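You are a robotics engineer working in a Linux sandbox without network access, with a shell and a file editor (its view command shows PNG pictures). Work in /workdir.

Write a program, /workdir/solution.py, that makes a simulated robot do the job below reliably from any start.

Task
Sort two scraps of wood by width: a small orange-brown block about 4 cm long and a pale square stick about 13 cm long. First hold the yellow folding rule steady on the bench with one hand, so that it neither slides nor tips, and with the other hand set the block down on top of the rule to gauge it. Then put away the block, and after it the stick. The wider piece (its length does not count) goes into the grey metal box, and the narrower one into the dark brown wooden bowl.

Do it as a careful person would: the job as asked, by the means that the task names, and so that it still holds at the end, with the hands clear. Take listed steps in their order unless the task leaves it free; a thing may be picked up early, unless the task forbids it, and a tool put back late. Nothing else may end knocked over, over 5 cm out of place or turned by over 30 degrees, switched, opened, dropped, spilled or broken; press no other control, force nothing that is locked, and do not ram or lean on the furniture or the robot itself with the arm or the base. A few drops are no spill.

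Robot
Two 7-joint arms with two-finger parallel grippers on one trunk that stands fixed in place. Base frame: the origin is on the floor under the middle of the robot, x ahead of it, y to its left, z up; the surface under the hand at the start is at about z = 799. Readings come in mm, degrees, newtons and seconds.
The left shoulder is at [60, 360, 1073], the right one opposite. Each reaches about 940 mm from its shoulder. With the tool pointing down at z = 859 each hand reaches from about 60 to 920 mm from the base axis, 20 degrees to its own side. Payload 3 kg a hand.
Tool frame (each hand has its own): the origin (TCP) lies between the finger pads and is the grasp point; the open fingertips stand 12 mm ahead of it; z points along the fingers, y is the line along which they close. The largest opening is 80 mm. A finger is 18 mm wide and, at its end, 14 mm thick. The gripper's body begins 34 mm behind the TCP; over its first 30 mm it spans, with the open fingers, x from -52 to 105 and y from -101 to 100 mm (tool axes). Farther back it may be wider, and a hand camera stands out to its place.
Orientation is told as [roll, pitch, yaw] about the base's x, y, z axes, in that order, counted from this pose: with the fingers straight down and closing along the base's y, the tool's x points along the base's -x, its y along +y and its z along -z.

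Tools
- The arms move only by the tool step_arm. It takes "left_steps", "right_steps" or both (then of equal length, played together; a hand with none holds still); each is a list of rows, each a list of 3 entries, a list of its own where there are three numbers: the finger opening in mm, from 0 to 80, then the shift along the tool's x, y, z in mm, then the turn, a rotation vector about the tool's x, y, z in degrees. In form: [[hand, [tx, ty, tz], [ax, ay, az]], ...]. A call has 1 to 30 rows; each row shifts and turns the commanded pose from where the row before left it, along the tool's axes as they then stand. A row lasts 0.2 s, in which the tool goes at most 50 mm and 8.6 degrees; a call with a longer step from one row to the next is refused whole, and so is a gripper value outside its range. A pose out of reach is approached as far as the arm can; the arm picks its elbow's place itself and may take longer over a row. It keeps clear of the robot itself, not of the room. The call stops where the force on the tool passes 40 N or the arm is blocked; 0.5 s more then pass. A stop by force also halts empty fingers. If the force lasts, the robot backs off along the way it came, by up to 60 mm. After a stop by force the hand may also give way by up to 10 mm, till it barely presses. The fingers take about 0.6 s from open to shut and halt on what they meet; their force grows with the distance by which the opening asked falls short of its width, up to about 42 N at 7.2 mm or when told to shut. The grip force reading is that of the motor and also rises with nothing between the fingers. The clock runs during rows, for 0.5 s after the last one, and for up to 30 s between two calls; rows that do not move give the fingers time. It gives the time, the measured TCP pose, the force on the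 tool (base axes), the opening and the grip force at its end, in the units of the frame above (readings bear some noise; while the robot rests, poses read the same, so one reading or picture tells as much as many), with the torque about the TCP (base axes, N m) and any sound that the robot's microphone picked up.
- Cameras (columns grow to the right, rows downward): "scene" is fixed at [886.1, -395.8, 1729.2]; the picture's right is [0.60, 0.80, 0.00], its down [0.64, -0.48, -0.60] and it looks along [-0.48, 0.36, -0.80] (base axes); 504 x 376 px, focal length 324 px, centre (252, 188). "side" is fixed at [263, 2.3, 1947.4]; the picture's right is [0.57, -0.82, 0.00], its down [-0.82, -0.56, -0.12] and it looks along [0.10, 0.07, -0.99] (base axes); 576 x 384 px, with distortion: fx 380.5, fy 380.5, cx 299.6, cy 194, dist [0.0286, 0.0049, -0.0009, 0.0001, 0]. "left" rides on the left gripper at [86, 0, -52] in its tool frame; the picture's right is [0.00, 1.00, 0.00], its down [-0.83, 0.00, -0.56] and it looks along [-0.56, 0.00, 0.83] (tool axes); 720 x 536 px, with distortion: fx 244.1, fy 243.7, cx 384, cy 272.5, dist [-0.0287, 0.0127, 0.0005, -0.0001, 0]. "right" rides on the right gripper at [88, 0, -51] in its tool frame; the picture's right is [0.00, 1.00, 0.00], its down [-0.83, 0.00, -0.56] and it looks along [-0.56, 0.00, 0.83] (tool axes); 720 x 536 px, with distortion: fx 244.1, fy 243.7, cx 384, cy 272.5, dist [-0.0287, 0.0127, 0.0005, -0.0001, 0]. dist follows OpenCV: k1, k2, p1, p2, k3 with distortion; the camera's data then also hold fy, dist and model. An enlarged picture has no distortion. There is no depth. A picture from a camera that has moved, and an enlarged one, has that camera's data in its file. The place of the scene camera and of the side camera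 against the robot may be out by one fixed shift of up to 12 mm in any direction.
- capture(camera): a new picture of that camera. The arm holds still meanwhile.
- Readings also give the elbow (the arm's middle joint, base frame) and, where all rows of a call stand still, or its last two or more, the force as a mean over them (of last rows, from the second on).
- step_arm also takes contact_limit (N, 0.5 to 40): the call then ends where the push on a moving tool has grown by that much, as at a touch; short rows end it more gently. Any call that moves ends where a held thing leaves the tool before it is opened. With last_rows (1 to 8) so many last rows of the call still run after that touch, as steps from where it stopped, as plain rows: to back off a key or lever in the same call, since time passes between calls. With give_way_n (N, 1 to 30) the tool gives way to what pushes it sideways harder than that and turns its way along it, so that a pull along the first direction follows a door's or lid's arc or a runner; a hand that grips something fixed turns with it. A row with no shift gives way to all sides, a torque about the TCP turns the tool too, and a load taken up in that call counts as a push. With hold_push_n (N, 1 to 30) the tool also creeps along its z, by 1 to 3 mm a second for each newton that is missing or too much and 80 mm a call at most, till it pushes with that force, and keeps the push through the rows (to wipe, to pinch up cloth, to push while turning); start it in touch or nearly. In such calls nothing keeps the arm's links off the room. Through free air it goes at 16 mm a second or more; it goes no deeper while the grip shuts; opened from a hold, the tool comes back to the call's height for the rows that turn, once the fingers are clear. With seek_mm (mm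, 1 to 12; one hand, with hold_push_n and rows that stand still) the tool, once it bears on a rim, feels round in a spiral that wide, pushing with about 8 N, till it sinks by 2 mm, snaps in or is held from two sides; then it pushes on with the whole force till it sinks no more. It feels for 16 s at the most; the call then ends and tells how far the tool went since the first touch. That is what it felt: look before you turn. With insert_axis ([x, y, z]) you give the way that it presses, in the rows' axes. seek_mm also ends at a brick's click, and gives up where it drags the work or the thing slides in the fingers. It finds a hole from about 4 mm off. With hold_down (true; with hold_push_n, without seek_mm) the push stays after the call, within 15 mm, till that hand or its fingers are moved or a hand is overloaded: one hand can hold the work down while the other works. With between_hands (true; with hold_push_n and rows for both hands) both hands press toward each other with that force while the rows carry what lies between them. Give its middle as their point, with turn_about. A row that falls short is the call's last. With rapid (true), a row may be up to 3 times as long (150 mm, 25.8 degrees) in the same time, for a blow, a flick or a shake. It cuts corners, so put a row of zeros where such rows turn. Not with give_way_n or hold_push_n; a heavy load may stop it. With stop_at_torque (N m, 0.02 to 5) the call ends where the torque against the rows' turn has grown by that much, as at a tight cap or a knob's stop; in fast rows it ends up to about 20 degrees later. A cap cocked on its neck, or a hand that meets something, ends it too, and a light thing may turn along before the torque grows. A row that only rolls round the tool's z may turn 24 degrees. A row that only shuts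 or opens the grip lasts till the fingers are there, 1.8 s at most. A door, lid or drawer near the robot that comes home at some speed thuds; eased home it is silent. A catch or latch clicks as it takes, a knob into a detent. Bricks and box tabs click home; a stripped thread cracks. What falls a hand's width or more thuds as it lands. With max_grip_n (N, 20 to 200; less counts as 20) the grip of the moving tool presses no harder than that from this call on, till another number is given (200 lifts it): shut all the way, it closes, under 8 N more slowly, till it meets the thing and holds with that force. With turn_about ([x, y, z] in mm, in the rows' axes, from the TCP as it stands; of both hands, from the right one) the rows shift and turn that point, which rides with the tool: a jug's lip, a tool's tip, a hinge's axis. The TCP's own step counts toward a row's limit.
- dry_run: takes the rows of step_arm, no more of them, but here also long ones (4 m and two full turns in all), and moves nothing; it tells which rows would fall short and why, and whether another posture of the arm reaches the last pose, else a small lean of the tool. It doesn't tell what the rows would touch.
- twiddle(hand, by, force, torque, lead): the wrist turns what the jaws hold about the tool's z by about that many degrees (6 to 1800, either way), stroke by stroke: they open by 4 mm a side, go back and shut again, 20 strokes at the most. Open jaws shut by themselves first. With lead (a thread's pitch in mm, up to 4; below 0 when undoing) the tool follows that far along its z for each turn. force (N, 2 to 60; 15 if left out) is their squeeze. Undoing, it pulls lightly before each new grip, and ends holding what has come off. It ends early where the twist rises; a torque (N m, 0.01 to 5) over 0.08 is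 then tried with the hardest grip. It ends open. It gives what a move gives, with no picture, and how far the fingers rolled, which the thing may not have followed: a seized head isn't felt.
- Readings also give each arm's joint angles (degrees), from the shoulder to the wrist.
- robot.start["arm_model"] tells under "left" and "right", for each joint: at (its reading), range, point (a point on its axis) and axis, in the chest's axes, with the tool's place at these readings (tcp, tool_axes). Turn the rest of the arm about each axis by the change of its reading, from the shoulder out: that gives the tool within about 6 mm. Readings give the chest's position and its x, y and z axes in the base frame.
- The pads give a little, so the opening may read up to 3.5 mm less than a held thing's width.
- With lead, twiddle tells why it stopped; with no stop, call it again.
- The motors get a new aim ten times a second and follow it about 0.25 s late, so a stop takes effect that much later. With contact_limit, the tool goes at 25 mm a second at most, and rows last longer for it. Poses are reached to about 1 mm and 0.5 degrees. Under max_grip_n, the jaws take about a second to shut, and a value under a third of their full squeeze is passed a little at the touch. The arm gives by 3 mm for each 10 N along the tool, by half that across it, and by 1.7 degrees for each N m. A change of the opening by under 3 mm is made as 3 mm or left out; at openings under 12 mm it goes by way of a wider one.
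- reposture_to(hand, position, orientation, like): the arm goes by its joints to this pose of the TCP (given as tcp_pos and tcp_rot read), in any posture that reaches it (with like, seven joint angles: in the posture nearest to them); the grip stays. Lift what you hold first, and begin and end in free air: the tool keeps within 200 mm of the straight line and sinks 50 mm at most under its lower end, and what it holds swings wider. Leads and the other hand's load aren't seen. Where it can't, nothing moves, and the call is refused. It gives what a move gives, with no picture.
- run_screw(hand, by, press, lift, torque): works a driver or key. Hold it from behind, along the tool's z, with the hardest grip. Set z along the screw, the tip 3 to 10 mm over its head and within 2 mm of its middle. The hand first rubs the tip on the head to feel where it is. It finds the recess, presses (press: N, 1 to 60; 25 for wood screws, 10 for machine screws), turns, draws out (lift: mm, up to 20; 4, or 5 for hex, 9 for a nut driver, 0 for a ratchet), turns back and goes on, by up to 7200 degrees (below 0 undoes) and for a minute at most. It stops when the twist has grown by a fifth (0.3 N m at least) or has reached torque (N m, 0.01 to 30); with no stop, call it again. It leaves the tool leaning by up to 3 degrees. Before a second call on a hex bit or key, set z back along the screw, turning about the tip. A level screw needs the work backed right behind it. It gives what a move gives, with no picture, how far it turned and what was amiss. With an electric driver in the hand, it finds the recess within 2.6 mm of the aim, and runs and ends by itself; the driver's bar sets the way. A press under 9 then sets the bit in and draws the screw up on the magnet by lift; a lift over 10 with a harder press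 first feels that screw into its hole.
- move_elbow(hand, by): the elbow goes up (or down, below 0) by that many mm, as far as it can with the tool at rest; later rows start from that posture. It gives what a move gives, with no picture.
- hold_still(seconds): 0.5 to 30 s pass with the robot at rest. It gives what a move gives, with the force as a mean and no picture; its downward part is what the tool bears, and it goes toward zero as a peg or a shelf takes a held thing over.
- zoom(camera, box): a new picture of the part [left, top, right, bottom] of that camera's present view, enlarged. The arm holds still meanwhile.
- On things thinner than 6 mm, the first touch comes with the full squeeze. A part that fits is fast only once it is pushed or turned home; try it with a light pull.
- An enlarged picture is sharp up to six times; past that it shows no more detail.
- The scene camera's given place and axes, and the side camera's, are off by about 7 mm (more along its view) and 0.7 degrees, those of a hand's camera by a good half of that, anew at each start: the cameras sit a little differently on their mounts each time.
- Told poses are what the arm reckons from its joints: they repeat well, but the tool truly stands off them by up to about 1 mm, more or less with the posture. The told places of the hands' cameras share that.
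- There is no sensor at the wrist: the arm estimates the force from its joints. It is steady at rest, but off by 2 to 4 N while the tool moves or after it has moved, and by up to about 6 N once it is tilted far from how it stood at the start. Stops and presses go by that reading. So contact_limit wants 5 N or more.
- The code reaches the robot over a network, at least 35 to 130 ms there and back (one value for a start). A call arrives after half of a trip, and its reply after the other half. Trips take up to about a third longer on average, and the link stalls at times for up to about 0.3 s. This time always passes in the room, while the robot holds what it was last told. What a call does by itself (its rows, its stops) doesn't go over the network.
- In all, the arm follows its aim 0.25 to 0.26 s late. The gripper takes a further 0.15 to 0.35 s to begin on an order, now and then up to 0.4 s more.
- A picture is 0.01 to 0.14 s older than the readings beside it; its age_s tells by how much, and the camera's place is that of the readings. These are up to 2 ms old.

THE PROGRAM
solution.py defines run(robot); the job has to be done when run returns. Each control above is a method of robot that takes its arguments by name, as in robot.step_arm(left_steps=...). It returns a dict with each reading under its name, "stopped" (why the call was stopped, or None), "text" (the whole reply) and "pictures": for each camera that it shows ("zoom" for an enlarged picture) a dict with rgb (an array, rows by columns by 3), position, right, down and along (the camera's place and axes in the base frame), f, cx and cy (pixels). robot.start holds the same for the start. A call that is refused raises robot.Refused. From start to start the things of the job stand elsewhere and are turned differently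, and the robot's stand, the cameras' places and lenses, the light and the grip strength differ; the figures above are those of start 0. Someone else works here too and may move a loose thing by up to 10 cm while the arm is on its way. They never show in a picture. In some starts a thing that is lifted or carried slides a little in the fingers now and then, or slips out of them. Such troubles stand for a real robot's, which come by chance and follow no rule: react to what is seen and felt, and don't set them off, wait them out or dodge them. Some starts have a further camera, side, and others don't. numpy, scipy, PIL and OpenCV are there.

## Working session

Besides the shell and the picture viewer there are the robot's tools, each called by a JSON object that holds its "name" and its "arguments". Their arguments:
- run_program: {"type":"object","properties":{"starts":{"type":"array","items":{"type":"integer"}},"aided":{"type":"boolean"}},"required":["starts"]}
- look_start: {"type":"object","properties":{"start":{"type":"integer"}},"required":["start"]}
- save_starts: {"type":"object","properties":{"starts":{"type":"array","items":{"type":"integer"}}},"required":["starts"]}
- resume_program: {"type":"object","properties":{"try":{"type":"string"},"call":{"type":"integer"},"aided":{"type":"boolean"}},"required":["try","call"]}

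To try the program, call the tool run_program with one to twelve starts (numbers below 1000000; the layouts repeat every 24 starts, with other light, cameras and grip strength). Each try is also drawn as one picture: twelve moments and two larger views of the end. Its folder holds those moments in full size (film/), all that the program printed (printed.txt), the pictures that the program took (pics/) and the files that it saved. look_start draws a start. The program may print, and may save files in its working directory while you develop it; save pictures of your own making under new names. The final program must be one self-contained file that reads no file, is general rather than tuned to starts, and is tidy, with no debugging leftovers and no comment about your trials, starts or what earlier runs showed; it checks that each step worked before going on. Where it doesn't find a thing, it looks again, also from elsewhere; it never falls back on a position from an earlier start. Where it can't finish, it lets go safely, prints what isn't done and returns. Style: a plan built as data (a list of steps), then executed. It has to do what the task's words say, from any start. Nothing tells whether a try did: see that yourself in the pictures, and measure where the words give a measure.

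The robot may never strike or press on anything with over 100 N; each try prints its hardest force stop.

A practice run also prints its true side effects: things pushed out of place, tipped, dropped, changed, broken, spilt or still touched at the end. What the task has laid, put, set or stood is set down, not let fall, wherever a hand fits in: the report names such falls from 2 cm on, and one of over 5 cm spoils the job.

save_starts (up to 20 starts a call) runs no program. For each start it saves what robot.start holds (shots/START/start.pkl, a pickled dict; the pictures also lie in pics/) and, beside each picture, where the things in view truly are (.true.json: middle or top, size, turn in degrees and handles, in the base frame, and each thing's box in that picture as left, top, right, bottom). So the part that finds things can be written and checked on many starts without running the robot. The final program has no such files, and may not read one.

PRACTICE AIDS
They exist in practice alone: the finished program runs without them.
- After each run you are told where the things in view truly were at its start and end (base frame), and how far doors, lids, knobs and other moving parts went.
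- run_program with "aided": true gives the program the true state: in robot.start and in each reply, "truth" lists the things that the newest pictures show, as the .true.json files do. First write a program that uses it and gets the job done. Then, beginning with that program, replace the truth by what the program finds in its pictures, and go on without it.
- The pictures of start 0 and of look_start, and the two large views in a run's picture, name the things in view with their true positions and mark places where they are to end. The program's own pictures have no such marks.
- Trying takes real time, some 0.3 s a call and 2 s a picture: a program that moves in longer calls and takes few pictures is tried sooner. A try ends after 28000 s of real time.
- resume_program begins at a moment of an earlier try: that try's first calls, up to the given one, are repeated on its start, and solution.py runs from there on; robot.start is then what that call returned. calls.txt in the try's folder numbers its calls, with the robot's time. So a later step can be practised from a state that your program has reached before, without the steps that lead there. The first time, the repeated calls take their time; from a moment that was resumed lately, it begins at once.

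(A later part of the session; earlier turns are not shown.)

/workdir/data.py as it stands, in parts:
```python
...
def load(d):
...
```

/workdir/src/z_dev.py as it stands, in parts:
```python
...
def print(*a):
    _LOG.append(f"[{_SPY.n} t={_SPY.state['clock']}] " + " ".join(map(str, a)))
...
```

```bash
cd /workdir && cat src/e_eyes.py src/z_dev.py sm.py
```

```text
class Eyes:
    """Takes pictures and keeps track of where the things are."""

    def __init__(self, robot, arms):
        self.robot, self.arms = robot, arms
        self.bench = BENCH_GUESS
        self.mounts = {hand: np.zeros(6) for hand in HANDS}
        self.views = {hand: [] for hand in HANDS}
        self.things = {}
        self.widths = {}

    def look(self, hand):
        picture = self.robot.capture(camera=hand)["pictures"][hand]
        earlier, pose, load = self.views[hand], self.arms.pose(hand), self.arms.loads[hand]
        view = View(picture, pose, self.arms.width(hand), earlier[0].bench_tone if earlier else None)
        view.remount(self.mounts[hand])
        if load:
            fill_hull(view.clear, view.project(from_tool(pose, load.corners(margin=3.0))), 0)
        earlier.append(view)
        return view

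    def calibrate(self):
        """Fits both cameras and the bench to the views so far; tells whether they agree."""
        heights, counts = [], []
        for hand in HANDS:
            self.mounts[hand], height, count = calibrate(self.views[hand])
            heights.append(height)
            counts.append(count + 1)
        self.bench = np.average(heights, weights=np.minimum(counts, 200))
        return min(counts) > 40 and np.ptp(heights) < 4

    def shapes(self, name):
        """The ways a thing may lie: the block on any of its faces, the others on their foot."""
        length, width, height = SIZES[name]
        if name != "block":
            return [(SIZES[name], self.bench)]
        return [(size, self.bench) for size in (SIZES[name], (length, height, width), (width, height, length))]

    def find(self, name, views, area):
        """Searches an area for a thing; tells whether it is there."""
        sightings = search(views, name, self.shapes(name), area)
        if sightings:
            self.things[name] = max(sightings, key=lambda s: evidence(s) / s.distance).thing
            self.widths.setdefault(name, np.median([sighting.width for sighting in sightings]))
        return bool(sightings)

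    def confirm(self, name, view, within=10.0):
        """Tells whether a view shows a thing where it is thought to be, and refines that place."""
        thing = self.things[name]
        sighting = sight(view, thing)
        there = sighting.seen > 0.45 and sighting.quality > 0.75 and distance(sighting.thing.xy, thing.xy) < within
        if there:
            self.things[name] = sighting.thing
        return there

    def follow(self, name, view):
        """Tells whether a view shows a thing at its last place or within a shove of it."""
        thing = self.things[name]
        stayed = sight(view, thing)
        moved = search([view], name, self.shapes(name), square(thing.xy, SHOVE + 30))
        if moved and evidence(moved[0]) > evidence(stayed) + 0.06:
            self.things[name] = moved[0].thing
            return True
        return evidence(stayed) > 0.04 and self.confirm(name, view)

    def intrudes(self, vessel, target, view):
        """Whether a view shows a vessel's colour where, after a shove, it would bar the way to a target."""
        spots = coloured_spots(view, vessel.name, replace(vessel, xy=view.pose[:2], size=(250, 250, vessel.size[2])))
        strays = vessel.covers(spots, SHOVE) & ~vessel.covers(spots, 25.0)
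        return vessel.top > target.top + 10 and strays.sum() > 300

    def review(self, view, name):
        """Follows a thing and its neighbours in a view.

        Gives those that need another look: the thing if it is not seen, and any
        vessel that seems to be in the way without being made out.
        """
        target = self.things[name]
        carried = [load.name for load in self.arms.loads.values() if load]
        near = [thing for thing in self.things.values() if thing.name not in carried and thing.covers(target.xy, 3 * SHOVE)]
        unseen = [thing for thing in near if not self.follow(thing.name, view)]
        return [thing.name for thing in unseen
                if thing is target or (thing.name in VESSELS and self.intrudes(thing, target, view))]

    def lies_in(self, piece, vessel, view):
        """Whether a view shows enough of a piece's colour within the rim of a vessel."""
        return len(coloured_spots(view, piece, self.things[vessel])) > 0.04 * np.prod(SIZES[piece][:2])

    def clutter(self, xy):
        """Points round xy, apart from the known things, through which no view sees the bench."""
        points = plane_grid(square(xy, 150.0), 0, 5.0).reshape(-1, 3)
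        for thing in self.things.values():
            points = points[~thing.covers(points[:, :2], 12.0)]
        layers = []
        for height in range(12, 80, 6):
            points = np.column_stack([points[:, :2], np.full(len(points), self.bench + height)])
            for view in itertools.chain(*self.views.values()):
                points = points[~view.shows_bench(points)] if len(points) else points
            layers.append(points)
        return np.vstack(layers)




# ---- development harness ----
import pickle as _pickle, traceback as _tb, time as _time
_run = run
_LOG = []
def print(*a):
    _LOG.append(f"[{_SPY.n} t={_SPY.state['clock']}] " + " ".join(map(str, a)))
_NAMES = {"folding rule": "rule", "wood offcut": "block", "ash pen blank": "stick", "offcut tray": "box", "walnut bowl": "bowl"}
class _Spy:
    def __init__(self, robot):
        global _SPY
        _SPY = self
        self._r = robot; self.start = robot.start; self.Refused = robot.Refused
        self.n = 0; self.log = []; self.state = {k: v for k, v in robot.start.items() if k.startswith(("left_", "right_", "clock"))}
        self.truth = {}; self._note(robot.start, "start", {})
    def _note(self, r, name, kw):
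        self.state.update({k: v for k, v in r.items() if k.startswith(("left_", "right_", "clock"))})
        for t in r.get("truth") or []:
            if "centre" not in t: continue
            n = _NAMES.get(t["name"], t["name"]); old = self.truth.get(n)
            if old and np.linalg.norm(np.subtract(old["centre"], t["centre"])) > 1.8:
                d = {h: np.linalg.norm(np.subtract(self.state[h + "_tcp_pos"], t["centre"])) for h in HANDS}
                if n not in ("block", "stick") or min(d.values()) > (38 if n == "block" else 55):
                    print(f"   MOVED {n} {old['centre']} {old.get('yaw')} -> {t['centre']} {t.get('yaw')} tilt {t.get('tilt')}", self.state["left_tcp_pos"], self.state["right_tcp_pos"])
            self.truth[n] = t
        if r.get("stopped"): print("   stop", r["stopped"].replace("the force on the tool changed by as much as was asked; the commanded pose now lies on the row's line, as far along as the tool got", "touch"))
        for line in r["text"].split("\n"):
            if name != "start" and not line.startswith(("left_", "right_", "clock", "chest", "taken", "every row")) and "joints allow" not in line and "of its own" not in line and line != r.get("stopped"):
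                print("   text", line[:230])
        self.log.append(dict(n=self.n, call=name, kw={k: v for k, v in kw.items() if "steps" not in k}, state=dict(self.state), truth=dict(self.truth), stopped=r.get("stopped")))
    def __getattr__(self, name):
        def call(**kw):
            self.n += 1
            r = getattr(self._r, name)(**kw)
            self._note(r, name, kw)
            return {k: v for k, v in r.items() if k != "truth"}
        return call
def _err(t):
    T = _SPY.truth.get(t.name)
    if not T: return f"{t.xy.round(1)} yaw {t.yaw:.1f}"
    return f"err {(t.axes @ (t.xy - T['centre'][:2])).round(1)} yaw {0 if t.name == 'bowl' else wrapped(t.yaw - T['yaw'], 180):.1f} top {t.top - T['foot_top_z'][1]:.1f}"
def _wrap(owner, name, note):
    f = getattr(owner, name) if owner else globals()[name]
    def g(*a, **k):
        r = f(*a, **k)
        try: note(r, *a, **k)
        except Exception as e: print("note Error", name, e)
        return r
    setattr(owner, name, g) if owner else globals().__setitem__(name, g)
def _seen(tag):
    def note(r, eyes, name, view, *a, **k):
        s = sight(view[-1] if isinstance(view, list) else view, eyes.things[name]) if name in eyes.things else None
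        print(f"  {tag} {name} {r}", s and f"{_err(eyes.things[name])} q {s.quality:.2f} seen {s.seen:.2f}")
    return note
for _n in ("find", "confirm", "follow"): _wrap(Eyes, _n, _seen(_n))
_wrap(None, "search", lambda r, views, name, *a: len(views) > 1 and print(f"  search {name} n {len(r)} ev {sum(map(evidence, r)):.2f}"))
_wrap(None, "calibrate", lambda r, *a: print("  cal", r[0].round(1), round(r[1], 1), r[2], _SPY.truth.get("rule", {}).get("foot_top_z")))
_wrap(None, "grasps", lambda r, *a: print("  grasps", len(r), r and (round(float(r[0].cost), 1), r[0].pose.round(1).tolist(), round(float(a[1].top + 12 - r[0].pose[2]), 1))))
_wrap(None, "stances", lambda r, *a: print("  stances", len(r), r and (round(float(r[0].cost), 1), r[0].hold.round().tolist(), r[0].place.round().tolist())))
_wrap(Arms, "lower", lambda r, arms, hand, pose, **k: print("  lower", r, (arms.pose(hand) - pose).round(1)))
_wrap(Arms, "hold_down", lambda r, arms, hand, *a: print("  hold_down", arms.pose(hand).round(1), arms.readings[hand + "_contact_force"], _SPY.truth.get("rule", {}).get("centre")))
_wrap(Job, "take_hold", lambda r, job, hand, name, g, *a: print("  took", name, (job.arms.pose(hand) - g.pose).round(1), job.arms.width(hand)))
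for _n in ("survey", "pick_up", "hold_rule", "set_on_rule", "put_in", "recover", "give_up"):
    _wrap(Job, _n, lambda r, job, *a, _n=_n: print("OK", _n, *a, {k: (t["centre"], t["yaw"], t["tilt"]) for k, t in _SPY.truth.items() if k in a or (k == "rule" and "rule" in _n)}))
def run(robot):
    spy = _Spy(robot); _LOG.clear(); t0 = _time.process_time()
    try:
        _run(spy)
    except Exception:
        print("CRASH", _tb.format_exc())
    finally:
        print("cpu", round(_time.process_time() - t0))
        _pickle.dump(spy.log, open("log.pkl", "wb"))
        open("dev.txt", "w").write("\n".join(_LOG) + "\n")
import sys,glob,re,pickle,numpy as np
from scipy.spatial.transform import Rotation as Rot
for d in sorted(sum((glob.glob(a) for a in sys.argv[1:]),[]),key=lambda d:(d[:8],int(d.split('start')[1]))):
    L=open(d+'/dev.txt').read().split('\n'); T='\n'.join(L)
    cal=re.findall(r'cal \[.*?\] ([\d.]+) (\d+) \[?(\w+)',T); ev=re.findall(r'search \w+ n \d+ ev ([\d.]+)',T)
    print(d[5:],'bench',*[f"{c[0]}({c[1]})" for c in cal],cal[0][2] if cal else '','ev',*ev,L[-2].split(']')[0][1:],'DONE' if 'Done:' in T else '!!!!NOT DONE')
    last=None
    for l in L:
        if ' grasps ' in l or ' stances ' in l: last=l
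        if ' took ' in l and float(re.search(r'\(([\d.]+),',last).group(1))>12: print('     ',last[:150])
        m=re.search(r'(confirm|find|follow) (\w+) True err \[\s*(\S+)\s+(\S+?)\s*\] yaw (\S+)',l)
        bad=m and m.group(1)!='confirm' and (np.hypot(float(m.group(3)),float(m.group(4)))>(7 if m.group(2) in('box','bowl','rule') else 3.5) or abs(float(m.group(5)))>4)
        if bad or any(k in l for k in('MOVED','Could not','CRASH','Not done',' text ','Error','lower False')) or (' stop ' in l and 'touch' not in l): print('     ',l.replace('.0,',',').replace('.0]',']')[:190])
    last={}; sl=[]
    for e in pickle.load(open(d+'/log.pkl','rb')):
        st=e['state']
        for h in('left','right'):
            for n in('block','stick'):
                if n not in e['truth'] or e['call']=='dry_run': continue
                t=e['truth'][n]; o=(Rot.from_euler('xyz',st[h+'_tcp_rot'],degrees=True).as_matrix()@np.diag([-1.,1,-1])).T@(np.array(t['centre'])-st[h+'_tcp_pos'])
                if st[h+'_finger_force']>10 and 10<st[h+'_width']<50 and np.linalg.norm(o)<60:
                    if (h,n) in last and np.linalg.norm(o-last[h,n])>2: sl.append(f"{n}@{e['n']}/{st['clock']}s {(o-last[h,n]).round(0)} tilt{t['tilt']}")
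                    last[h,n]=o
                else: last.pop((h,n),None)
    if sl: print('      slides',*sl)
```

```bash
cd /workdir && cat src/c_view.py src/d_find.py
```

```text
# --------------------------------------------------------------------------
# Pictures and calibration
# --------------------------------------------------------------------------

# A finger as its camera sees it, in tool axes with y counted from its inner face: the
# outline of its dark pad, and its two parts as levels of z with their spans in y.
PAD_OUTLINE = np.array([[8.7, 0.0, 9.3], [8.7, 9.3, 9.3], [8.7, 9.3, -5.5],
                        [8.7, 8.1, -5.6], [-8.4, 8.1, -5.6], [-8.4, 0.0, -5.6]])
FINGER_PARTS = (((12, 0, 15), (-6, 0, 15)), ((-6, 9, 18), (-24, 9, 27), (-36, 2, 27)))


def sample(image, pixels):
    """The image's values at an array (rows by columns by 2) of pixel places."""
    return cv2.remap(image, np.clip(pixels, -9, 9999).astype(np.float32), None,
                     cv2.INTER_LINEAR, borderMode=cv2.BORDER_REPLICATE)


def plane_grid(area, z, step):
    """Points of a level plane as an array; rows go along x and columns along y."""
    xs, ys = (np.arange(low, high, step) for low, high in area)
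    return lattice(xs, ys, [z]).reshape(len(xs), len(ys), 3)


def fill_hull(mask, pixels, value):
    hull = cv2.convexHull(np.clip(pixels, -2000, 3000).round().astype(np.int32))
    cv2.fillConvexPoly(mask, hull, value)


def peak_shift(before, peak, after):
    """Where the parabola through three neighbouring values has its top."""
    return np.clip((after - before) / np.maximum(4 * peak - 2 * before - 2 * after, 1e-9), -0.5, 0.5)


class View:
    """A picture from a hand's camera, with that hand's pose and opening.

    Its tones are lightness, redness and yellowness, as logarithms against the bench top.
    """

    def __init__(self, picture, pose, opening, bench_tone=None):
        self.picture, self.pose, self.opening = picture, pose, opening
        self.focal = np.array([picture["f"], picture.get("fy", picture["f"])])
        self.centre = np.array([picture["cx"], picture["cy"]]) - 0.5
        self.lens = np.array(picture.get("dist", np.zeros(5)), float)
        self.remount(np.zeros(6))
        red, green, blue = cv2.split(np.log(
            cv2.GaussianBlur(picture["rgb"].astype(np.float32), (0, 0), 0.8) + 6))
        self.tones = cv2.merge([(red + green) / 2, red - green, green - blue])
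        self.clear = self._clear_of_hand()
        self.bench_tone = self._bench_tone(bench_tone)
        self.tones -= self.bench_tone

    def remount(self, mount):
        """Corrects the camera's place by a shift and a turn in its own axes."""
        told = np.array([self.picture[key] for key in ("right", "down", "along")], float)
        self.position = np.array(self.picture["position"], float) + mount[:3] @ told
        self.axes = Rotation.from_rotvec(mount[3:], degrees=True).as_matrix() @ told

    def _clear_of_hand(self):
        clear = np.pad(np.ones(np.array(self.tones.shape[:2]) - 4, np.float32), 2)
        clear[int(0.87 * len(clear)):] = 0
        for side, part in itertools.product((-1, 1), FINGER_PARTS):
            corners = [[x, side * (self.opening / 2 + y), z] for z, *ys in part for y in ys for x in (-11, 11)]
            fill_hull(clear, self.project(from_tool(self.pose, corners)), 0)
        return clear

    def _bench_tone(self, expected):
        tones, seen = self.on_plane(((330, 700), (-500, 500)), BENCH_GUESS, 8.0)
        if expected is not None:
            seen &= (np.abs(tones - expected) < [0.5, 0.05, 0.05]).all(axis=2)
            if seen.sum() < 50:
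                return expected
        return np.median(tones[seen], axis=0)

    def project(self, points):
        local = (points - self.position) @ self.axes.T
        depth = np.maximum(local[..., 2], 0.4 * np.linalg.norm(local[..., :2], axis=-1) + 1e-6)
        x, y = local[..., 0] / depth, local[..., 1] / depth
        k1, k2, p1, p2, k3 = self.lens
        r2 = x * x + y * y
        gain = 1 + r2 * (k1 + r2 * (k2 + r2 * k3))
        bent = np.stack([x * gain + 2 * p1 * x * y + p2 * (r2 + 2 * x * x),
                         y * gain + 2 * p2 * x * y + p1 * (r2 + 2 * y * y)], -1)
        return bent * self.focal + self.centre

    def cast(self, pixels, z):
        """The points of a level plane that are seen at these pixels."""
        straight = cv2.undistortPoints(((pixels - self.centre) / self.focal)[:, None], np.eye(3), self.lens)
        rays = np.column_stack([straight[:, 0], np.ones(len(pixels))]) @ self.axes
        return self.position + rays * (z - self.position[2]) / rays[:, 2:]

    def sees(self, pixels):
        return sample(self.clear, pixels) > 0.99

    def shows_bench(self, points):
        """For each point, whether the bare bench is seen through it."""
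        pixels = self.project(points)[None]
        return (self.sees(pixels) & (np.abs(sample(self.tones, pixels)) < [0.7, 0.07, 0.09]).all(axis=2))[0]

    def on_plane(self, area, z, step):
        """The picture as if it lay in a level plane: tones, and where they are known."""
        pixels = self.project(plane_grid(area, z, step))
        return sample(self.tones, pixels), self.sees(pixels)


def pad_outline(view, side):
    return from_tool(view.pose, (PAD_OUTLINE + [0, view.opening / 2, 0]) * [1, side, 1])


def find_pad(views, side):
    """The pixel at which all these views show the middle of a finger's dark pad."""
    outline = pad_outline(views[0], side)
    corners = views[0].project(outline)
    points, normals = [], []
    for a, b in zip(corners, corners[1:]):
        inner = list(np.linspace(a, b, int(np.linalg.norm(b - a) / 2))[1:-1])
        points += inner
        normals += [side * np.array([b[1] - a[1], a[0] - b[0]]) / np.linalg.norm(b - a)] * len(inner)
    points, normals = np.array(points), 1.2 * np.array(normals)
    light = np.mean([np.exp(0.5 * view.tones[..., 0]) for view in views], axis=0)
    best = np.zeros(2)
    for reach, step in ((30, 1.0), (1.5, 0.1)):
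        steps = np.arange(-reach, reach + step, step)
        shifts = best + lattice(steps, steps)
        moved = shifts[:, None] + points
        rise = sample(light, moved + normals) - sample(light, moved - normals)
        best = shifts[np.argmax(np.tanh(rise / 0.25).sum(axis=1))]
    return views[0].project(outline.mean(axis=0)) + best


def match_grain(first, second, bench, reach):
    """Pixels at which two views show the same patches of the bench top."""
    step, half = 1.5, 14
    middle = (first.pose[:2] + second.pose[:2]) / 2
    area = ((middle[0] - 200, middle[0] + 300), (middle[1] - 350, middle[1] + 350))
    grid = plane_grid(area, bench, step)
    grains, bare = [], True
    for view in (first, second):
        tones, seen = view.on_plane(area, bench, step)
        light = tones[..., 0]
        grain = cv2.GaussianBlur(light, (0, 0), 1.0) - cv2.GaussianBlur(light, (0, 0), 3.5)
        grains.append(np.tanh(grain / 0.03))
        bare = bare & seen & (np.abs(cv2.blur(tones, (3, 3))[..., 1:]).max(axis=2) < 0.1)
    bare = ndimage.minimum_filter(bare, 2 * half + 7)
    wide = half + reach
    pairs = []
    for i, j in lattice(*(np.arange(wide, n - wide, half) for n in bare.shape)):
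        if bare[i, j]:
            fit = cv2.matchTemplate(grains[1][i - wide:i + wide + 1, j - wide:j + wide + 1],
                                    grains[0][i - half:i + half + 1, j - half:j + half + 1], cv2.TM_CCOEFF_NORMED)
            a, b = np.unravel_index(fit.argmax(), fit.shape)
            if fit[a, b] > 0.55 and 0 < min(a, b) and max(a, b) < 2 * reach:
                shift = np.array([a + peak_shift(*fit[a - 1:a + 2, b]), b + peak_shift(*fit[a, b - 1:b + 2]), reach])
                pairs.append([grid[i, j], grid[i, j] + step * (shift - reach)])
    pairs = np.array(pairs).reshape(-1, 2, 3)
    return first.project(pairs[:, 0]), second.project(pairs[:, 1])


def calibrate(views):
    """How a hand's camera sits on its mount, and how high the bench is.

    The camera has to see the finger pads where they are, and the grain of the
    bench at the same place from every pose.
    """
    def remount(unknowns):
        for view in views:
            view.remount(unknowns[:6])

    def misfit(unknowns):
        remount(unknowns)
        bench = BENCH_GUESS + unknowns[6]
        terms = [unknowns / [5, 5, 5, 0.5, 0.5, 0.5, 100]]
        for side, pixel in pads.items():
            terms += [2 * (view.project(pad_outline(view, side).mean(axis=0)) - pixel) for view in views]
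        for a, b, in_a, in_b in matches:
            apart = (a.cast(in_a, bench) - b.cast(in_b, bench))[:, :2].ravel()
            terms.append(apart / np.sqrt(1 + (apart / scale) ** 2))
        return np.concatenate(terms)

    unknowns = np.zeros(7)
    for reach, scale in ((0, 20.0), (24, 3.0), (4, 1.0)):
        pads = {side: find_pad(views, side) for side in (-1, 1)}
        matches = [(a, b, *match_grain(a, b, BENCH_GUESS + unknowns[6], reach))
                   for a, b in itertools.combinations(views, 2) if reach]
        matches = [match for match in matches if len(match[2])]
        unknowns = least_squares(misfit, unknowns).x
        remount(unknowns)
    return unknowns[:6], BENCH_GUESS + unknowns[6], sum(len(match[2]) for match in matches)


# --------------------------------------------------------------------------
# Finding things
# --------------------------------------------------------------------------

# A thing's tones, their spread, how much each counts at its edges, and its faintest edge.
Look = namedtuple("Look", "tone spread edge_weights faintest")
LOOKS = {
    "rule": Look((-0.2, -0.03, 0.58), (1.0, 0.10, 0.28), (0.1, 0.5, 1.0), 0.05),
    "block": Look((-0.3, 0.34, 0.25), (0.9, 0.12, 0.16), (0.2, 1.5, 0.3), 0.035),
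    "stick": Look((0.03, 0.02, 0.075), (0.35, 0.05, 0.06), (1.0, 0.5, 1.5), 0.035),
    "box": Look((-0.3, -0.16, -0.22), (1.6, 0.09, 0.13), (0.3, 1.0, 1.0), 0.04),
    "bowl": Look((-1.1, 0.18, 0.06), (0.55, 0.12, 0.14), (0.4, 1.0, 0.0), 0.06),
}


def likeness(name, tones):
    """From 0 to 1, how well tones match the colour of a thing."""
    apart = (tones - np.float32(LOOKS[name].tone)) / np.float32(LOOKS[name].spread)
    return 1 / (1 + (apart ** 2).sum(axis=-1) ** 2)


def coloured_spots(view, name, region):
    """The spots, 2 mm apart and well within the top of a region, that are seen in a thing's colour."""
    area = square(region.xy, np.hypot(*region.size[:2]) / 2)
    tones, seen = view.on_plane(area, region.top, 2.0)
    spots = plane_grid(area, 0, 2.0)[seen & (likeness(name, tones) > 0.5), :2]
    return spots[region.covers(spots, -9.0)]


def corners_of(thing):
    """Points whose hull is the thing."""
    if thing.name == "bowl":
        rings = lattice([0.5, 0.425, 0.225], np.arange(0, 360, 7.5))
        levels = np.repeat([0.98, 0.45, 0.0], len(rings) // 3)
        unit = np.column_stack([rings[:, :1] * heading(rings[:, 1]).T, levels])
    else:
        unit = lattice([-0.5, 0.5], [-0.5, 0.5], [0, 1])
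    local = unit * thing.size
    return np.column_stack([thing.xy + local[:, :2] @ thing.axes, thing.foot + local[:, 2]])


def visible_edges(view, thing):
    """Pairs of corner numbers: the edges by which a thing stands out in a view."""
    if thing.name in ("rule", "bowl"):
        hull = cv2.convexHull(view.project(corners_of(thing)).astype(np.float32), returnPoints=False)[:, 0]
        return np.column_stack([hull, np.roll(hull, -1)])
    eye = thing.axes @ (view.position[:2] - thing.xy) / thing.size[:2]
    eye = np.append(eye * (thing.name != "box"), 1)
    signs = lattice([-1, 1], [-1, 1], [-1, 1])
    return np.array([(a, b) for a, b in itertools.combinations(range(8), 2)
                     if (signs[a] == signs[b]).sum() == 2 and ((signs[a] + signs[b]) * eye > 1.3).any()])


class Outline:
    """The visible edges of a thing, cut into short pieces."""

    def __init__(self, view, thing):
        corners = corners_of(thing)
        edges = visible_edges(view, thing)
        lengths = np.linalg.norm(np.diff(view.project(corners)[edges], axis=1)[:, 0], axis=1)
        counts = np.clip(lengths // 9, 1, 14).astype(int)
        self.ends = np.repeat(edges, counts, axis=0)
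        self.shares = np.concatenate([(np.arange(n) + 0.5) / n for n in counts])
        self.weights = np.repeat(np.sqrt(np.minimum(lengths, 130)) / counts, counts)
        self.pixels = view.project(self.points(thing))
        self.tangents = view.project(self.points(thing, 0.35 / np.repeat(counts, counts))) - self.pixels
        normals = self.tangents[:, ::-1] * [1, -1]
        outward = np.sign((normals * (self.pixels - view.project(corners.mean(axis=0)))).sum(axis=1))
        self.normals = normals * (outward / np.maximum(np.linalg.norm(normals, axis=1), 1e-6))[:, None]

    def points(self, thing, slide=0.0):
        first, last = corners_of(thing)[self.ends.T]
        return first + (self.shares + slide)[:, None] * (last - first)


def top_template(name, size, yaw, step):
    """Weights for edge direction and colour that answer to the top face of a thing."""
    half = int((np.hypot(*size[:2]) / 2 + 16) / step)
    steps = step * np.arange(-half, half + 1)
    offsets = lattice(steps, steps).reshape(len(steps), -1, 2)
    if name == "bowl":
        outside = np.linalg.norm(offsets, axis=2) - size[0] / 2
        edge = np.maximum(0, 1 - np.abs(outside) / step)
        edge, facing = edge / edge.sum(), np.arctan2(offsets[..., 1], offsets[..., 0])
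    else:
        beyond = np.abs(offsets @ np.array([heading(yaw), heading(yaw + 90)]).T) - np.array(size[:2]) / 2
        outside = beyond.max(axis=2)
        ends, flanks = (np.maximum(0, 1 - np.abs(beyond[..., k]) / step) * (beyond[..., 1 - k] < 0) for k in (0, 1))
        edge, facing = 0.3 * ends / ends.sum() - 0.7 * flanks / flanks.sum(), np.radians(yaw)
    within, around = outside < 0, (outside > 5) & (outside < 16)
    colour = within / within.sum() - 0.7 * around / around.sum()
    return np.dstack([edge * np.cos(2 * facing), edge * np.sin(2 * facing), colour]).astype(np.float32)


def propose(view, name, size, foot, area, count=3):
    """The places in an area where the picture looks most like the thing."""
    step = 4.0 if name in VESSELS else 2.5
    margin = np.hypot(*size[:2]) / 2 + 20
    tones, seen = view.on_plane(area, foot + size[2], step)
    spots = plane_grid(area, 0, step)[ndimage.binary_erosion(seen & (likeness(name, tones) > 0.5))][:, :2]
    if len(spots) * step ** 2 < 0.05 * size[0] * size[1]:
        return []
    area = np.column_stack([spots.min(axis=0) - 20 - margin, spots.max(axis=0) + 20 + margin])
    tones, seen = view.on_plane(area, foot + size[2], step)
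    weighted = cv2.GaussianBlur(tones, (0, 0), 0.7) * np.float32(LOOKS[name].edge_weights)
    dx, dy = np.gradient(weighted, axis=(0, 1))
    xx, yy, xy = (dx * dx).sum(axis=2), (dy * dy).sum(axis=2), (dx * dy).sum(axis=2)
    strength = xx + yy + 0.025 ** 2
    evidence = np.dstack([(xx - yy) / strength, 2 * xy / strength, likeness(name, tones)]) * seen[..., None]
    yaws = [0.0] if name == "bowl" else np.arange(0, 180, np.degrees(3.5 * step / size[0]))
    scores = np.array([cv2.matchTemplate(evidence.astype(np.float32), top_template(name, size, yaw, step), cv2.TM_CCORR)
                       for yaw in yaws])
    best = scores.max(axis=0)
    corner = area[:, 0] + step * (len(evidence) - len(best)) / 2
    peaks = np.argwhere((best == ndimage.maximum_filter(best, 11)) & (best > 0.35))
    peaks = sorted(peaks, key=lambda at: -best[tuple(at)])[:count]
    return [Thing(name, corner + step * at, yaws[scores[:, at[0], at[1]].argmax()], size, foot) for at in peaks]


def align(view, thing):
    """Shifts a proposal by its whole outline, as a side can pass for the top face."""
    away = thing.axes @ (thing.xy - view.position[:2]) * thing.size[2] / (view.position[2] - thing.top)
    shifts = lattice(*(np.arange(min(d, 0) - 6, max(d, 0) + 7, 1.5) for d in np.clip(away, -45, 45))) @ thing.axes
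    outline = Outline(view, thing)
    pixels = view.project(outline.points(thing) + np.pad(shifts, ((0, 0), (0, 1)))[:, None])
    within, around = (sample(view.tones, pixels + k * outline.normals) for k in (-2, 2))
    contrast = np.tanh(np.linalg.norm((within - around) * LOOKS[thing.name].edge_weights, axis=2) / 0.2)
    contrast += likeness(thing.name, within) / 2 - likeness(thing.name, around) / 2
    best = np.argmax((contrast * view.sees(pixels)) @ outline.weights)
    return replace(thing, xy=thing.xy + shifts[best])


def nearest_edges(view, name, outline, span):
    """For each piece of an outline: the picture's edge beside it, whether it is in view, and whether there is one."""
    across = np.arange(-span - 1.5, span + 1.75, 0.5)
    lines = outline.pixels[:, None] + across[:, None] * outline.normals[:, None]
    profile = np.mean([sample(view.tones, lines + k * outline.tangents[:, None]) for k in np.linspace(-1, 1, 7)], axis=0)
    slope = np.linalg.norm((profile[:, 4:] - profile[:, :-4]) * LOOKS[name].edge_weights, axis=2)
    across = across[3:-3]
    crest = (slope[:, 1:-1] >= slope[:, :-2]) & (slope[:, 1:-1] >= slope[:, 2:])
    best = np.argmax(crest * np.sqrt(slope[:, 1:-1]) * np.exp(-(across / span) ** 2), axis=1)
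    rows = np.arange(len(best))
    offset = across[best] + 0.5 * peak_shift(*(slope[rows, best + k] for k in range(3)))
    seen = view.sees(lines).all(axis=1)
    return outline.pixels + offset[:, None] * outline.normals, seen, seen & crest[rows, best] & (slope[rows, best + 1] > LOOKS[name].faintest)


def fit_edges(view, thing):
    """Moves and sizes a thing until its edges lie on those of the picture.

    Gives the thing, the share of its outline that is in view, and the share of
    that which the picture bears out.
    """
    usual = np.array(thing.size[:2])

    def varied(change):
        return replace(thing, xy=thing.xy + change[:2], yaw=thing.yaw + change[2],
                       size=tuple(np.add(thing.size, [*change[3:], 0])))

    def misfit(change):
        candidate = varied(change)
        apart = ((view.project(outline.points(candidate)) - found) * outline.normals).sum(axis=1) / tolerance
        return np.concatenate([(apart / np.sqrt(1 + apart ** 2))[usable], change[:3] / 30, (candidate.size[:2] - usual) / 6])

    for reach in (7.0, 4.0, 2.5):
        outline = Outline(view, thing)
        scale = view.focal[0] / np.linalg.norm(view.position - [*thing.xy, thing.top])
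        tolerance = 0.7 + reach * scale * (0.3 if thing.size[1] > 80 else 0.2)
        found, seen, usable = nearest_edges(view, thing.name, outline, np.ceil(reach * scale + 1.5))
        if usable.sum() < 5:
            return thing, 0.0, 0.0
        fit = least_squares(misfit, np.zeros(5), xtol=1e-3, ftol=1e-3)
        thing = varied(fit.x)
    in_view = outline.weights[seen].sum()
    return thing, in_view / outline.weights.sum(), outline.weights[usable] @ (np.abs(fit.fun[:-5]) < 0.83) / in_view


def colour_match(view, thing):
    """How much the top of a thing has its colour, and how much the bench next to it has."""
    spots = lattice(np.linspace(-0.42, 0.42, 12), np.linspace(-0.3, 0.3, 5)) * thing.size[:2]
    top = view.project(np.column_stack([thing.xy + spots @ thing.axes, np.full(len(spots), thing.top)]))
    grown = replace(thing, size=np.add(thing.size, [16, 16, 4]))
    hull = cv2.convexHull(view.project(corners_of(grown)).astype(np.float32))[:, 0]
    ring = np.vstack([np.linspace(a, b, 6) for a, b in zip(hull, np.roll(hull, 1, axis=0))])
    return [(likeness(thing.name, sample(view.tones, pixels)) * view.sees(pixels)).sum() / max(view.sees(pixels).sum(), 1)
            for pixels in (top[None], ring[None])]


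Sighting = namedtuple("Sighting", "thing width seen quality distance")


def sight(view, guess):
    """A guess fitted to a view. The quality is above 1 for a sure match and below 0.8 for none."""
    fitted, seen, support = fit_edges(view, guess)
    within, around = colour_match(view, fitted)
    oddness = (np.abs(np.subtract(fitted.size, guess.size)) / (20 + np.array(guess.size) / 2)).sum()
    return Sighting(replace(fitted, size=guess.size), fitted.size[1], seen,
                    support + (within - around) / 2 - oddness,
                    np.linalg.norm(view.position - [*fitted.xy, fitted.top]))


def evidence(sighting):
    """What a sighting says for a place, or against it; far and partial ones say less."""
    nearness = np.clip((650 - sighting.distance) / 250, 0, 1)
    return max(sighting.quality - 0.85, -0.15) * sighting.seen ** 2 * nearness


def search(views, name, shapes, area):
    """The sightings of a thing at the place that these views bear out best.

    The shapes are the ways it may lie, each a size and the height of its foot.
    """
    proposals = [sight(view, align(view, guess)) for view in views for size, foot in shapes
                 for guess in propose(view, name, size, foot, area)]
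    best = []
    for proposal in sorted(proposals, key=evidence, reverse=True)[:4]:
        sightings = [sight(view, proposal.thing) for view in views]
        if sum(map(evidence, sightings)) > max(sum(map(evidence, best)), 0.14):
            best = sightings
    return [sighting for sighting in best if evidence(sighting) > 0]
```

```bash
cd /workdir && cat src/x_exp.py; cat data.py; cat rl.py; ls; ls runs | tail -30; grep -v "follow\|confirm" runs/009_start14/dev.txt | cut -c1-220 | head -60
```

```text
def run(robot):
    import pickle
    arms = Arms(robot); out = []
    arms.move({"left": [np.array([500, 170, 1060, 0, -56, -90.])], "right": [np.array([500, -90, 1010, 0, 0, 0.])]})
    for yaw, op in ((0, 36), (90, 36), (90, 80)):
        arms.move({"right": [np.array([500, -90, 1010, 0, 0, yaw * 1.])]})
        arms.grip("right", op)
        out.append((robot.zoom(camera="left", box=[234, 150, 534, 374])["pictures"]["zoom"], arms.pose("left"), arms.pose("right"), op))
    pickle.dump(out, open("hand.pkl", "wb"))
import pickle,glob,json,os,cv2,numpy as np
def load(d):
    L={e['n']:e for e in pickle.load(open(d+'/log.pkl','rb'))}
    caps=[e for e in L.values() if e['call'] in('capture','zoom')]
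    out=[]
    fs=sorted(glob.glob(d+'/pics/*.png'))
    k=0
    for f in fs:
        b=os.path.basename(f)[:-4]; n=int(b.split('_')[0]); cam=b.split('_')[1]
        if n==0: e=L[0]
        else: e=caps[k]; k+=1; cam=e['kw']['camera']
        p=json.load(open(f[:-4]+'.json'))
        p={a:(np.array(v,float) if isinstance(v,list) else v) for a,v in p.items()}
        p['rgb']=cv2.imread(f)[...,::-1].copy()
        r=dict(name=b,cam=cam,pic=p,truth=e['truth'],state=e['state'],n=e['n'],call=e['call'])
        if cam in('left','right'):
            r['pose']=np.array(list(e['state'][cam+'_tcp_pos'])+list(e['state'][cam+'_tcp_rot'])); r['width']=e['state'][cam+'_width']
        out.append(r)
    return out
def lib(*parts):
    import types,sys
    m=types.ModuleType('S'); sys.modules['S']=m
    exec(compile(''.join(open('src/'+p+'.py').read() for p in parts),'S','exec'),m.__dict__); return m
def views(S,d,cams=('left','right','scene','side')):
    D=load(d); f=d+'/cal.pkl'
    D=[r for r in D if 'pose' in r]; tone={}
    for r in D:
        r['view']=S.View(r['pic'],r['pose'],r['width'],tone.get(r['cam'])); tone.setdefault(r['cam'],r['view'].bench_tone)
    if not os.path.exists('cal'): os.mkdir('cal')
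    f='cal/'+os.path.basename(d)+'.pkl'
    if os.path.exists(f): cal=pickle.load(open(f,'rb'))
    else:
        cal={h:S.calibrate([r["view"] for r in D if r["cam"]==h][(d>"runs/005"):][:3]) for h in('left','right')}; pickle.dump(cal,open(f,'wb'))
    for r in D:
        if 'pose' in r: r['view'].remount(cal[r['cam']][0])
    return [r for r in D if r['cam'] in cams],(cal['left'][1]+cal['right'][1])/2
import pickle,sys,numpy as np
for d in sys.argv[1:]:
    last=None; print(d)
    for e in pickle.load(open(d+'/log.pkl','rb')):
        t=e['truth'].get('rule'); st=e['state']
        if t and (t['centre'],t['yaw'],t['tilt'])!=last:
            last=(t['centre'],t['yaw'],t['tilt']); print('  ',e['n'],e['kw'],last,st['right_tcp_pos'],st['right_tcp_rot'],st['right_width'],st['left_width'])
cal
data.py
det.pkl
ed.py
inhand.py
mk.sh
mont.py
mounts.pkl
mrun.py
pics
rl.py
runs
shots
sm.py
solution.py
src
src_old
start0
t1.py
t10.py
t11.py
t12.py
t13.py
t2.py
t3.py
t4.py
t5.py
t6.py
t7.py
t8.py
t9.py
tr.py
v
004_start5
004_start6
004_start7
004_start8
004_start9
005_start15
006_start0
007_start12
007_start14
007_start15
007_start16
007_start17
007_start18
007_start19
007_start24
007_start25
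007_start26
007_start27
007_start28
008_start15
009_start12
009_start14
009_start16
009_start17
009_start18
009_start19
009_start24
009_start25
009_start26
009_start27
[9 t=7.3]   cal [-2.1  0.2 -2.6  0.   0.1 -0.2] 800.1 512 [801.0, 835.0]
[9 t=7.3]   cal [-2.6  0.3  2.2 -0.3 -0.   0.3] 800.9 478 [801.0, 835.0]
[9 t=7.3]   search rule n 4 ev 0.61
[9 t=7.3]   find rule True err [-1.1  1. ] yaw -0.0 top -0.5 q 0.00 seen 0.00
[9 t=7.3]   search block n 5 ev 2.06
[9 t=7.3]   find block True err [-0.1 -0.1] yaw 0.1 top -0.5 q 0.00 seen 0.00
[9 t=7.3]   search stick n 5 ev 0.88
[9 t=7.3]   find stick True err [ 0.4 -0.1] yaw -0.1 top -0.5 q 1.15 seen 1.00
[9 t=7.3]   search box n 3 ev 1.21
[9 t=7.3]   find box True err [-0.4  2.6] yaw 0.4 top -0.5 q 0.00 seen 0.00
[9 t=7.3]   search bowl n 4 ev 1.09
[9 t=7.3]   find bowl True err [-0.2 -0.6] yaw 0.0 top -0.5 q 1.36 seen 1.00
[12 t=24.5]   grasps 41 (3.8, [546.8, 88.4, 817.5, 0.0, 0.0, -130.4], 19.0)
[15 t=30.6]   grasps 32 (2.0, [546.6, 88.6, 817.5, 0.0, 0.0, -132.1], 19.0)
[26 t=45.0]   took block [ 0.1  0.5 -0.1  0.1  0.  -0. ] 28.1
[27 t=46.6] OK pick_up left block 19.0 {'block': ([546.0, 89.0, 833.0], -132.0, 0)}
[27 t=46.6]   stances 67 (43.5, [468.0, 268.0, 833.0, 0.0, 0.0, 193.0], [319.0, 234.0, 851.0, 0.0, 0.0, 13.0])
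[28 t=46.6]    text left hand would fall short: row 2, 3, 4, 5, 6, 7, 8, 9 (row 2: joint 2, 4 at its end (1 is at the shoulder); short by 43.0 mm and 17.0 degrees; another posture of the arm reaches the last pose)
[28 t=46.6]    text right hand would fall short: row 5, 6, 7, 8, 9, 10 (row 5: the arm would meet the other arm; short by 245.0 mm and 50.0 degrees; no clear posture reaches the last pose from here; it does with the tool
[29 t=46.6]    text left hand would fall short: row 2, 3, 4, 5, 6, 7, 8, 9, 10 (row 2: joint 2, 4 at its end (1 is at the shoulder); short by 62.0 mm and 24.0 degrees; another posture of the arm reaches the last pose)
[29 t=46.6]    text right hand would fall short: row 5, 6, 7, 8, 9, 10 (row 5: the arm would meet the other arm; short by 248.0 mm and 50.0 degrees; no clear posture reaches the last pose from here; it does with the tool
[30 t=46.6]    text right hand would fall short: row 6, 7 (row 6: the arm would meet the other arm; short by 4.0 mm and 0.0 degrees; another posture of the arm reaches the last pose)
[31 t=46.6]    text right hand would fall short: row 5, 6, 7 (row 5: the arm would meet the other arm; short by 8.0 mm and 0.0 degrees; another posture of the arm reaches the last pose)
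[32 t=46.6]    text left hand would fall short: row 2, 3, 4, 5, 6, 7, 8, 9, 10 (row 2: joint 2, 4 at its end (1 is at the shoulder); short by 62.0 mm and 24.0 degrees; another posture of the arm reaches the last pose)
[32 t=46.6]    text right hand would fall short: row 5, 6, 7, 8, 9, 10 (row 5: the arm would meet the other arm; short by 247.0 mm and 51.0 degrees; another posture of the arm reaches the last pose)
[36 t=56.8]   stances 64 (21.2, [284.0, 224.0, 833.0, 0.0, -30.0, 13.0], [454.0, 265.0, 851.0, 0.0, 0.0, -167.0])
[37 t=56.8]    text right hand would fall short: row 3, 4, 5 (row 3: the arm would meet the other arm; short by 4.0 mm and 1.0 degrees; another posture of the arm reaches the last pose)
[38 t=56.8]    text left hand would fall short: row 2, 3, 4, 5, 6, 7, 8, 9, 10, 11, 12 (row 2: joint 2, 7 at its end (1 is at the shoulder); short by 1.0 mm and 87.0 degrees; no clear posture reaches the last pose from h
[49 t=71.7]   took rule [ 0.9  1.7 -0.  -0.3  0.1 -0.1] 16.7
[50 t=73.2]   hold_down [ 3.086e+02  2.325e+02  8.323e+02 -1.000e-01 -2.980e+01  1.310e+01] [-0.6, -2.3, 8.5] [377.0, 248.0, 818.0]
[50 t=73.2] OK hold_rule right {'rule': ([377.0, 248.0, 818.0], -167.0, 0)}
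[56 t=81.1]    stop stopped in row 8 (left hand): touch
[57 t=82.2]   lower True [ 0.5 -0.3  0.1  0.2  0.1 -0. ]
[61 t=87.4] OK set_on_rule left block {'rule': ([378.0, 248.0, 818.0], -167.0, 0), 'block': ([454.0, 265.0, 847.0], -167.0, 0)}
[61 t=87.4]   grasps 86 (4.0, [453.1, 265.0, 857.5, 0.0, 0.0, 13.0], 13.0)
[65 t=96.4]   grasps 51 (0.4, [453.7, 265.7, 857.5, 0.0, 0.0, 13.7], 13.0)
[74 t=108.1]   took block [-0.3  0.3 -0.  -0.2 -0.1 -0. ] 27.2
[75 t=109.7] OK pick_up left block 13.0 {'block': ([454.0, 266.0, 867.0], -167.0, 0)}
[78 t=114.6]    text right hand out of reach, approached as far as the arm can: row 5 (row 5: the arm would meet the other arm; short by 9.0 mm and 1.0 degrees)
[78 t=114.6] Could not let go of the rule: the right hand fell short of its goal.
[81 t=117.9]    text right hand out of reach, approached as far as the arm can: row 2 (row 2: the arm would meet the other arm; short by 9.0 mm and 1.0 degrees)
[81 t=117.9] OK pick_up left block 13.0 {'block': ([454.0, 266.0, 867.0], -167.0, 0)}
[83 t=119.6]    text right hand out of reach, approached as far as the arm can: row 2 (row 2: the arm would meet the other arm; short by 9.0 mm and 1.0 degrees)
[83 t=119.6] Could not let go of the rule: the right hand fell short of its goal.
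[86 t=122.9]    text right hand out of reach, approached as far as the arm can: row 2 (row 2: the arm would meet the other arm; short by 9.0 mm and 1.0 degrees)
[86 t=122.9] OK pick_up left block 13.0 {'block': ([454.0, 266.0, 867.0], -166.0, 0)}
[88 t=124.7]    text right hand out of reach, approached as far as the arm can: row 2 (row 2: the arm would meet the other arm; short by 9.0 mm and 1.0 degrees)
[88 t=124.7] Could not let go of the rule: the right hand fell short of its goal.
[91 t=128.0]    text right hand out of reach, approached as far as the arm can: row 2 (row 2: the arm would meet the other arm; short by 9.0 mm and 1.0 degrees)
[91 t=128.0] OK pick_up left block 13.0 {'block': ([454.0, 266.0, 867.0], -166.0, 0)}
[93 t=129.7]    text right hand out of reach, approached as far as the arm can: row 2 (row 2: the arm would meet the other arm; short by 9.0 mm and 1.0 degrees)
[93 t=129.7] Could not let go of the rule: the right hand fell short of its goal.
[96 t=133.0]    text right hand out of reach, approached as far as the arm can: row 2 (row 2: the arm would meet the other arm; short by 9.0 mm and 1.0 degrees)
[96 t=133.0] OK pick_up left block 13.0 {'block': ([454.0, 266.0, 867.0], -166.0, 0)}
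[98 t=134.8]    text right hand out of reach, approached as far as the arm can: row 2 (row 2: the arm would meet the other arm; short by 9.0 mm and 1.0 degrees)
[98 t=134.8] Could not let go of the rule: the right hand fell short of its goal.
[101 t=138.1]    text right hand out of reach, approached as far as the arm can: row 2 (row 2: the arm would meet the other arm; short by 9.0 mm and 1.0 degrees)
[101 t=138.1] OK pick_up left block 13.0 {'block': ([454.0, 266.0, 867.0], -166.0, 0)}
[103 t=139.8]    text right hand out of reach, approached as far as the arm can: row 2 (row 2: the arm would meet the other arm; short by 9.0 mm and 1.0 degrees)
[103 t=139.8] Could not let go of the rule: the right hand fell short of its goal.
```

```bash
cd /workdir && ls shots | sort -n | tr '\n' ' '; cat tr.py; python - <<'E'
import json,glob
for s in range(0,20):
    T={}
    for f in glob.glob(f'shots/{s}/pics/*.true.json')+glob.glob(f'shots/{s}/*.true.json'):
        d=json.load(open(f))
        for t in (d if isinstance(d,list) else d.get('things',[])):
            T[t['name']]=t
    print(s,' | '.join(f"{n[:5]} {[round(v) for v in T[n]['centre'][:2]]} {T[n].get('yaw')}" for n in ("folding rule","wood offcut","ash pen blank","offcut tray","walnut bowl") if n in T), [n for n in T if n not in ("folding rule","wood offcut","ash pen blank","offcut tray","walnut bowl")])
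E
```

```text
0 1 2 3 4 5 6 7 8 9 10 11 12 13 14 15 16 17 18 19 import pickle, json, glob, sys
def truth(s):
    T={}
    for f in glob.glob(f'shots/{s}/pics/*.true.json'):
        for t in json.load(open(f))['things']:
            T.setdefault(t['name'],dict(t,cams=[]))['cams'].append(f.split('_')[-1].split('.')[0])
    return T
def start(s): return pickle.load(open(f'shots/{s}/start.pkl','rb'))
if __name__=='__main__':
  for s in map(int,sys.argv[1:]):
    d=start(s);T=truth(s)
    print(s,'L',d['left_tcp_pos'],d['left_tcp_rot'],'R',d['right_tcp_pos'],d['right_tcp_rot'],'chest',d['chest position'],{c:(p['rgb'].shape[:2],p['f']) for c,p in d['pictures'].items()})
    for n in sorted(T):
        t=T[n]
        if 'size' in t: print('    %-16s'%n,t['centre'],t['size'],t['yaw'],t['tilt'],t['foot_top_z'],t['cams'])
0 foldi [398, 105] 105.0 | wood  [615, 299] -146.0 | ash p [730, -166] 128.0 | offcu [376, 468] -92.0 | walnu [492, -318] 110.0 ['skew scraper', 'banjo lock lever']
1 foldi [513, -70] -110.0 | wood  [616, 179] 90.0 | ash p [671, -161] 0.0 | offcu [401, 239] -109.0 | walnu [461, -328] 118.0 ['meter power button', 'moisture meter', 'tailstock lock lever', 'oil bottle cap', 'skew scraper', 'oak bowl', 'felt buffer', 'dovetail scraper', 'tailstock quill', 'finishing oil bottle', 'oil cup']
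2 foldi [491, -187] 83.0 | wood  [732, 23] 60.0 | ash p [661, -181] 87.0 | offcu [384, 489] 108.0 | walnu [414, -497] -15.0 ['tailstock lock lever', 'skew scraper', 'dovetail scraper', 'pencil', 'tailstock', 'meter power button', 'banjo lock lever', 'moisture meter']
3 foldi [477, 108] -33.0 | wood  [652, 180] 38.0 | ash p [615, -115] -14.0 | offcu [438, 575] -162.0 | walnu [513, -338] 56.0 ['skew scraper', 'tailstock lock lever', 'oil bottle cap', 'banjo lock lever', 'meter power button', 'felt buffer', 'moisture meter', 'dovetail scraper', 'tool rest lock handle', 'tool rest', 'tool rest stem']
4 foldi [421, 20] -120.0 | wood  [613, 227] 23.0 | ash p [588, -191] 38.0 | offcu [444, 382] 38.0 | walnu [365, -299] -174.0 ['oil bottle cap', 'tailstock lock lever', 'felt buffer', 'meter power button', 'skew scraper', 'finishing oil bottle', 'moisture meter', 'dovetail scraper', 'oil cup', 'pencil', 'tailstock']
5 foldi [445, -128] 140.0 | wood  [694, 226] -159.0 | ash p [631, -293] -106.0 | offcu [583, 391] 78.0 | walnu [458, -456] 36.0 ['skew scraper', 'dovetail scraper', 'meter power button', 'banjo lock lever', 'moisture meter', 'tool rest lock handle']
6 foldi [431, 35] 71.0 | wood  [603, 508] 147.0 | ash p [779, -187] -86.0 | offcu [415, 392] 137.0 | walnu [529, -302] -11.0 ['skew scraper', 'banjo lock lever', 'meter power button', 'dovetail scraper', 'tool rest stem', 'tool rest lock handle', 'moisture meter', 'tool rest', 'felt buffer', 'oil bottle cap', 'tailstock lock lever']
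7 foldi [463, -53] 161.0 | wood  [660, -34] 1.0 | ash p [660, -253] -3.0 | offcu [591, 246] -128.0 | walnu [547, -449] 96.0 ['skew scraper']
8 foldi [353, 194] 91.0 | wood  [648, 56] 50.0 | ash p [718, -204] -112.0 | offcu [376, 537] -109.0 | walnu [444, -485] -59.0 ['meter power button', 'moisture meter', 'skew scraper', 'felt buffer', 'oil bottle cap']
9 foldi [430, -130] -67.0 | wood  [686, 323] 8.0 | ash p [697, -245] 158.0 | offcu [430, 462] -145.0 | walnu [536, -455] -92.0 ['meter power button', 'skew scraper', 'moisture meter']
10 foldi [434, 121] 46.0 | wood  [572, 123] 33.0 | ash p [689, -148] 79.0 | offcu [394, 420] 155.0 | walnu [422, -243] 79.0 ['oil bottle cap', 'skew scraper', 'meter power button', 'moisture meter', 'felt buffer', 'dovetail scraper', 'finishing oil bottle', 'tailstock lock lever', 'oil cup', 'tailstock handwheel', 'oak bowl']
11 foldi [415, -153] 57.0 | wood  [600, -109] 65.0 | ash p [568, -398] -122.0 | offcu [429, 158] -83.0 | walnu [417, -375] 94.0 ['meter power button', 'moisture meter', 'oak bowl', 'oil bottle cap', 'paint brush']
12 foldi [374, -17] -51.0 | wood  [571, -16] 73.0 | ash p [572, -181] -8.0 | offcu [441, 408] -38.0 | walnu [377, -385] 15.0 ['skew scraper', 'banjo lock lever', 'dovetail scraper', 'tool rest lock handle', 'tool rest stem', 'meter power button', 'moisture meter', 'tool rest banjo', 'felt buffer']
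13 foldi [369, -45] 107.0 | wood  [612, 95] 2.0 | ash p [672, -189] -24.0 | offcu [560, 257] -19.0 | walnu [432, -301] -173.0 ['oil bottle cap', 'meter power button', 'felt buffer', 'moisture meter', 'skew scraper', 'tailstock lock lever', 'finishing oil bottle', 'dovetail scraper', 'oil cup', 'tailstock handwheel', 'oak bowl']
14 foldi [376, 246] -167.0 | wood  [547, 89] -132.0 | ash p [607, -185] -3.0 | offcu [526, 437] -97.0 | walnu [403, -313] 126.0 ['tailstock lock lever', 'oil bottle cap', 'tailstock handwheel', 'skew scraper', 'felt buffer', 'banjo lock lever', 'tailstock quill', 'finishing oil bottle', 'tailstock', 'meter power button', 'dovetail scraper']
15 foldi [493, -6] 150.0 | wood  [677, 88] 164.0 | ash p [631, -395] 84.0 | offcu [449, 227] 75.0 | walnu [492, -445] 0.0 ['skew scraper', 'tailstock lock lever', 'dovetail scraper', 'meter power button', 'banjo lock lever', 'moisture meter', 'pencil', 'tailstock', 'tool rest lock handle']
16 foldi [477, 23] 162.0 | wood  [585, 257] 140.0 | ash p [697, -151] 95.0 | offcu [444, 315] 81.0 | walnu [460, -281] 134.0 ['meter power button', 'skew scraper', 'moisture meter', 'dovetail scraper', 'tailstock lock lever', 'oak bowl', 'oil bottle cap', 'pencil', 'felt buffer']
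17 foldi [460, 32] 145.0 | wood  [622, 114] 133.0 | ash p [602, -140] 156.0 | offcu [484, 394] 145.0 | walnu [483, -488] 92.0 ['meter power button', 'moisture meter', 'skew scraper', 'oak bowl', 'felt buffer', 'dovetail scraper', 'paint brush', 'oil bottle cap', 'tailstock lock lever', 'wax tin lid', 'oil cup']
18 foldi [378, 73] -7.0 | wood  [576, 304] 52.0 | ash p [572, -213] 148.0 | offcu [449, 479] 158.0 | walnu [414, -541] 128.0 ['meter power button', 'oil bottle cap', 'moisture meter', 'felt buffer', 'skew scraper', 'tailstock lock lever', 'finishing oil bottle']
19 foldi [449, -63] 173.0 | wood  [721, -43] 141.0 | ash p [704, -168] -168.0 | offcu [473, 481] -84.0 | walnu [403, -500] -16.0 ['skew scraper', 'meter power button', 'dovetail scraper']
```

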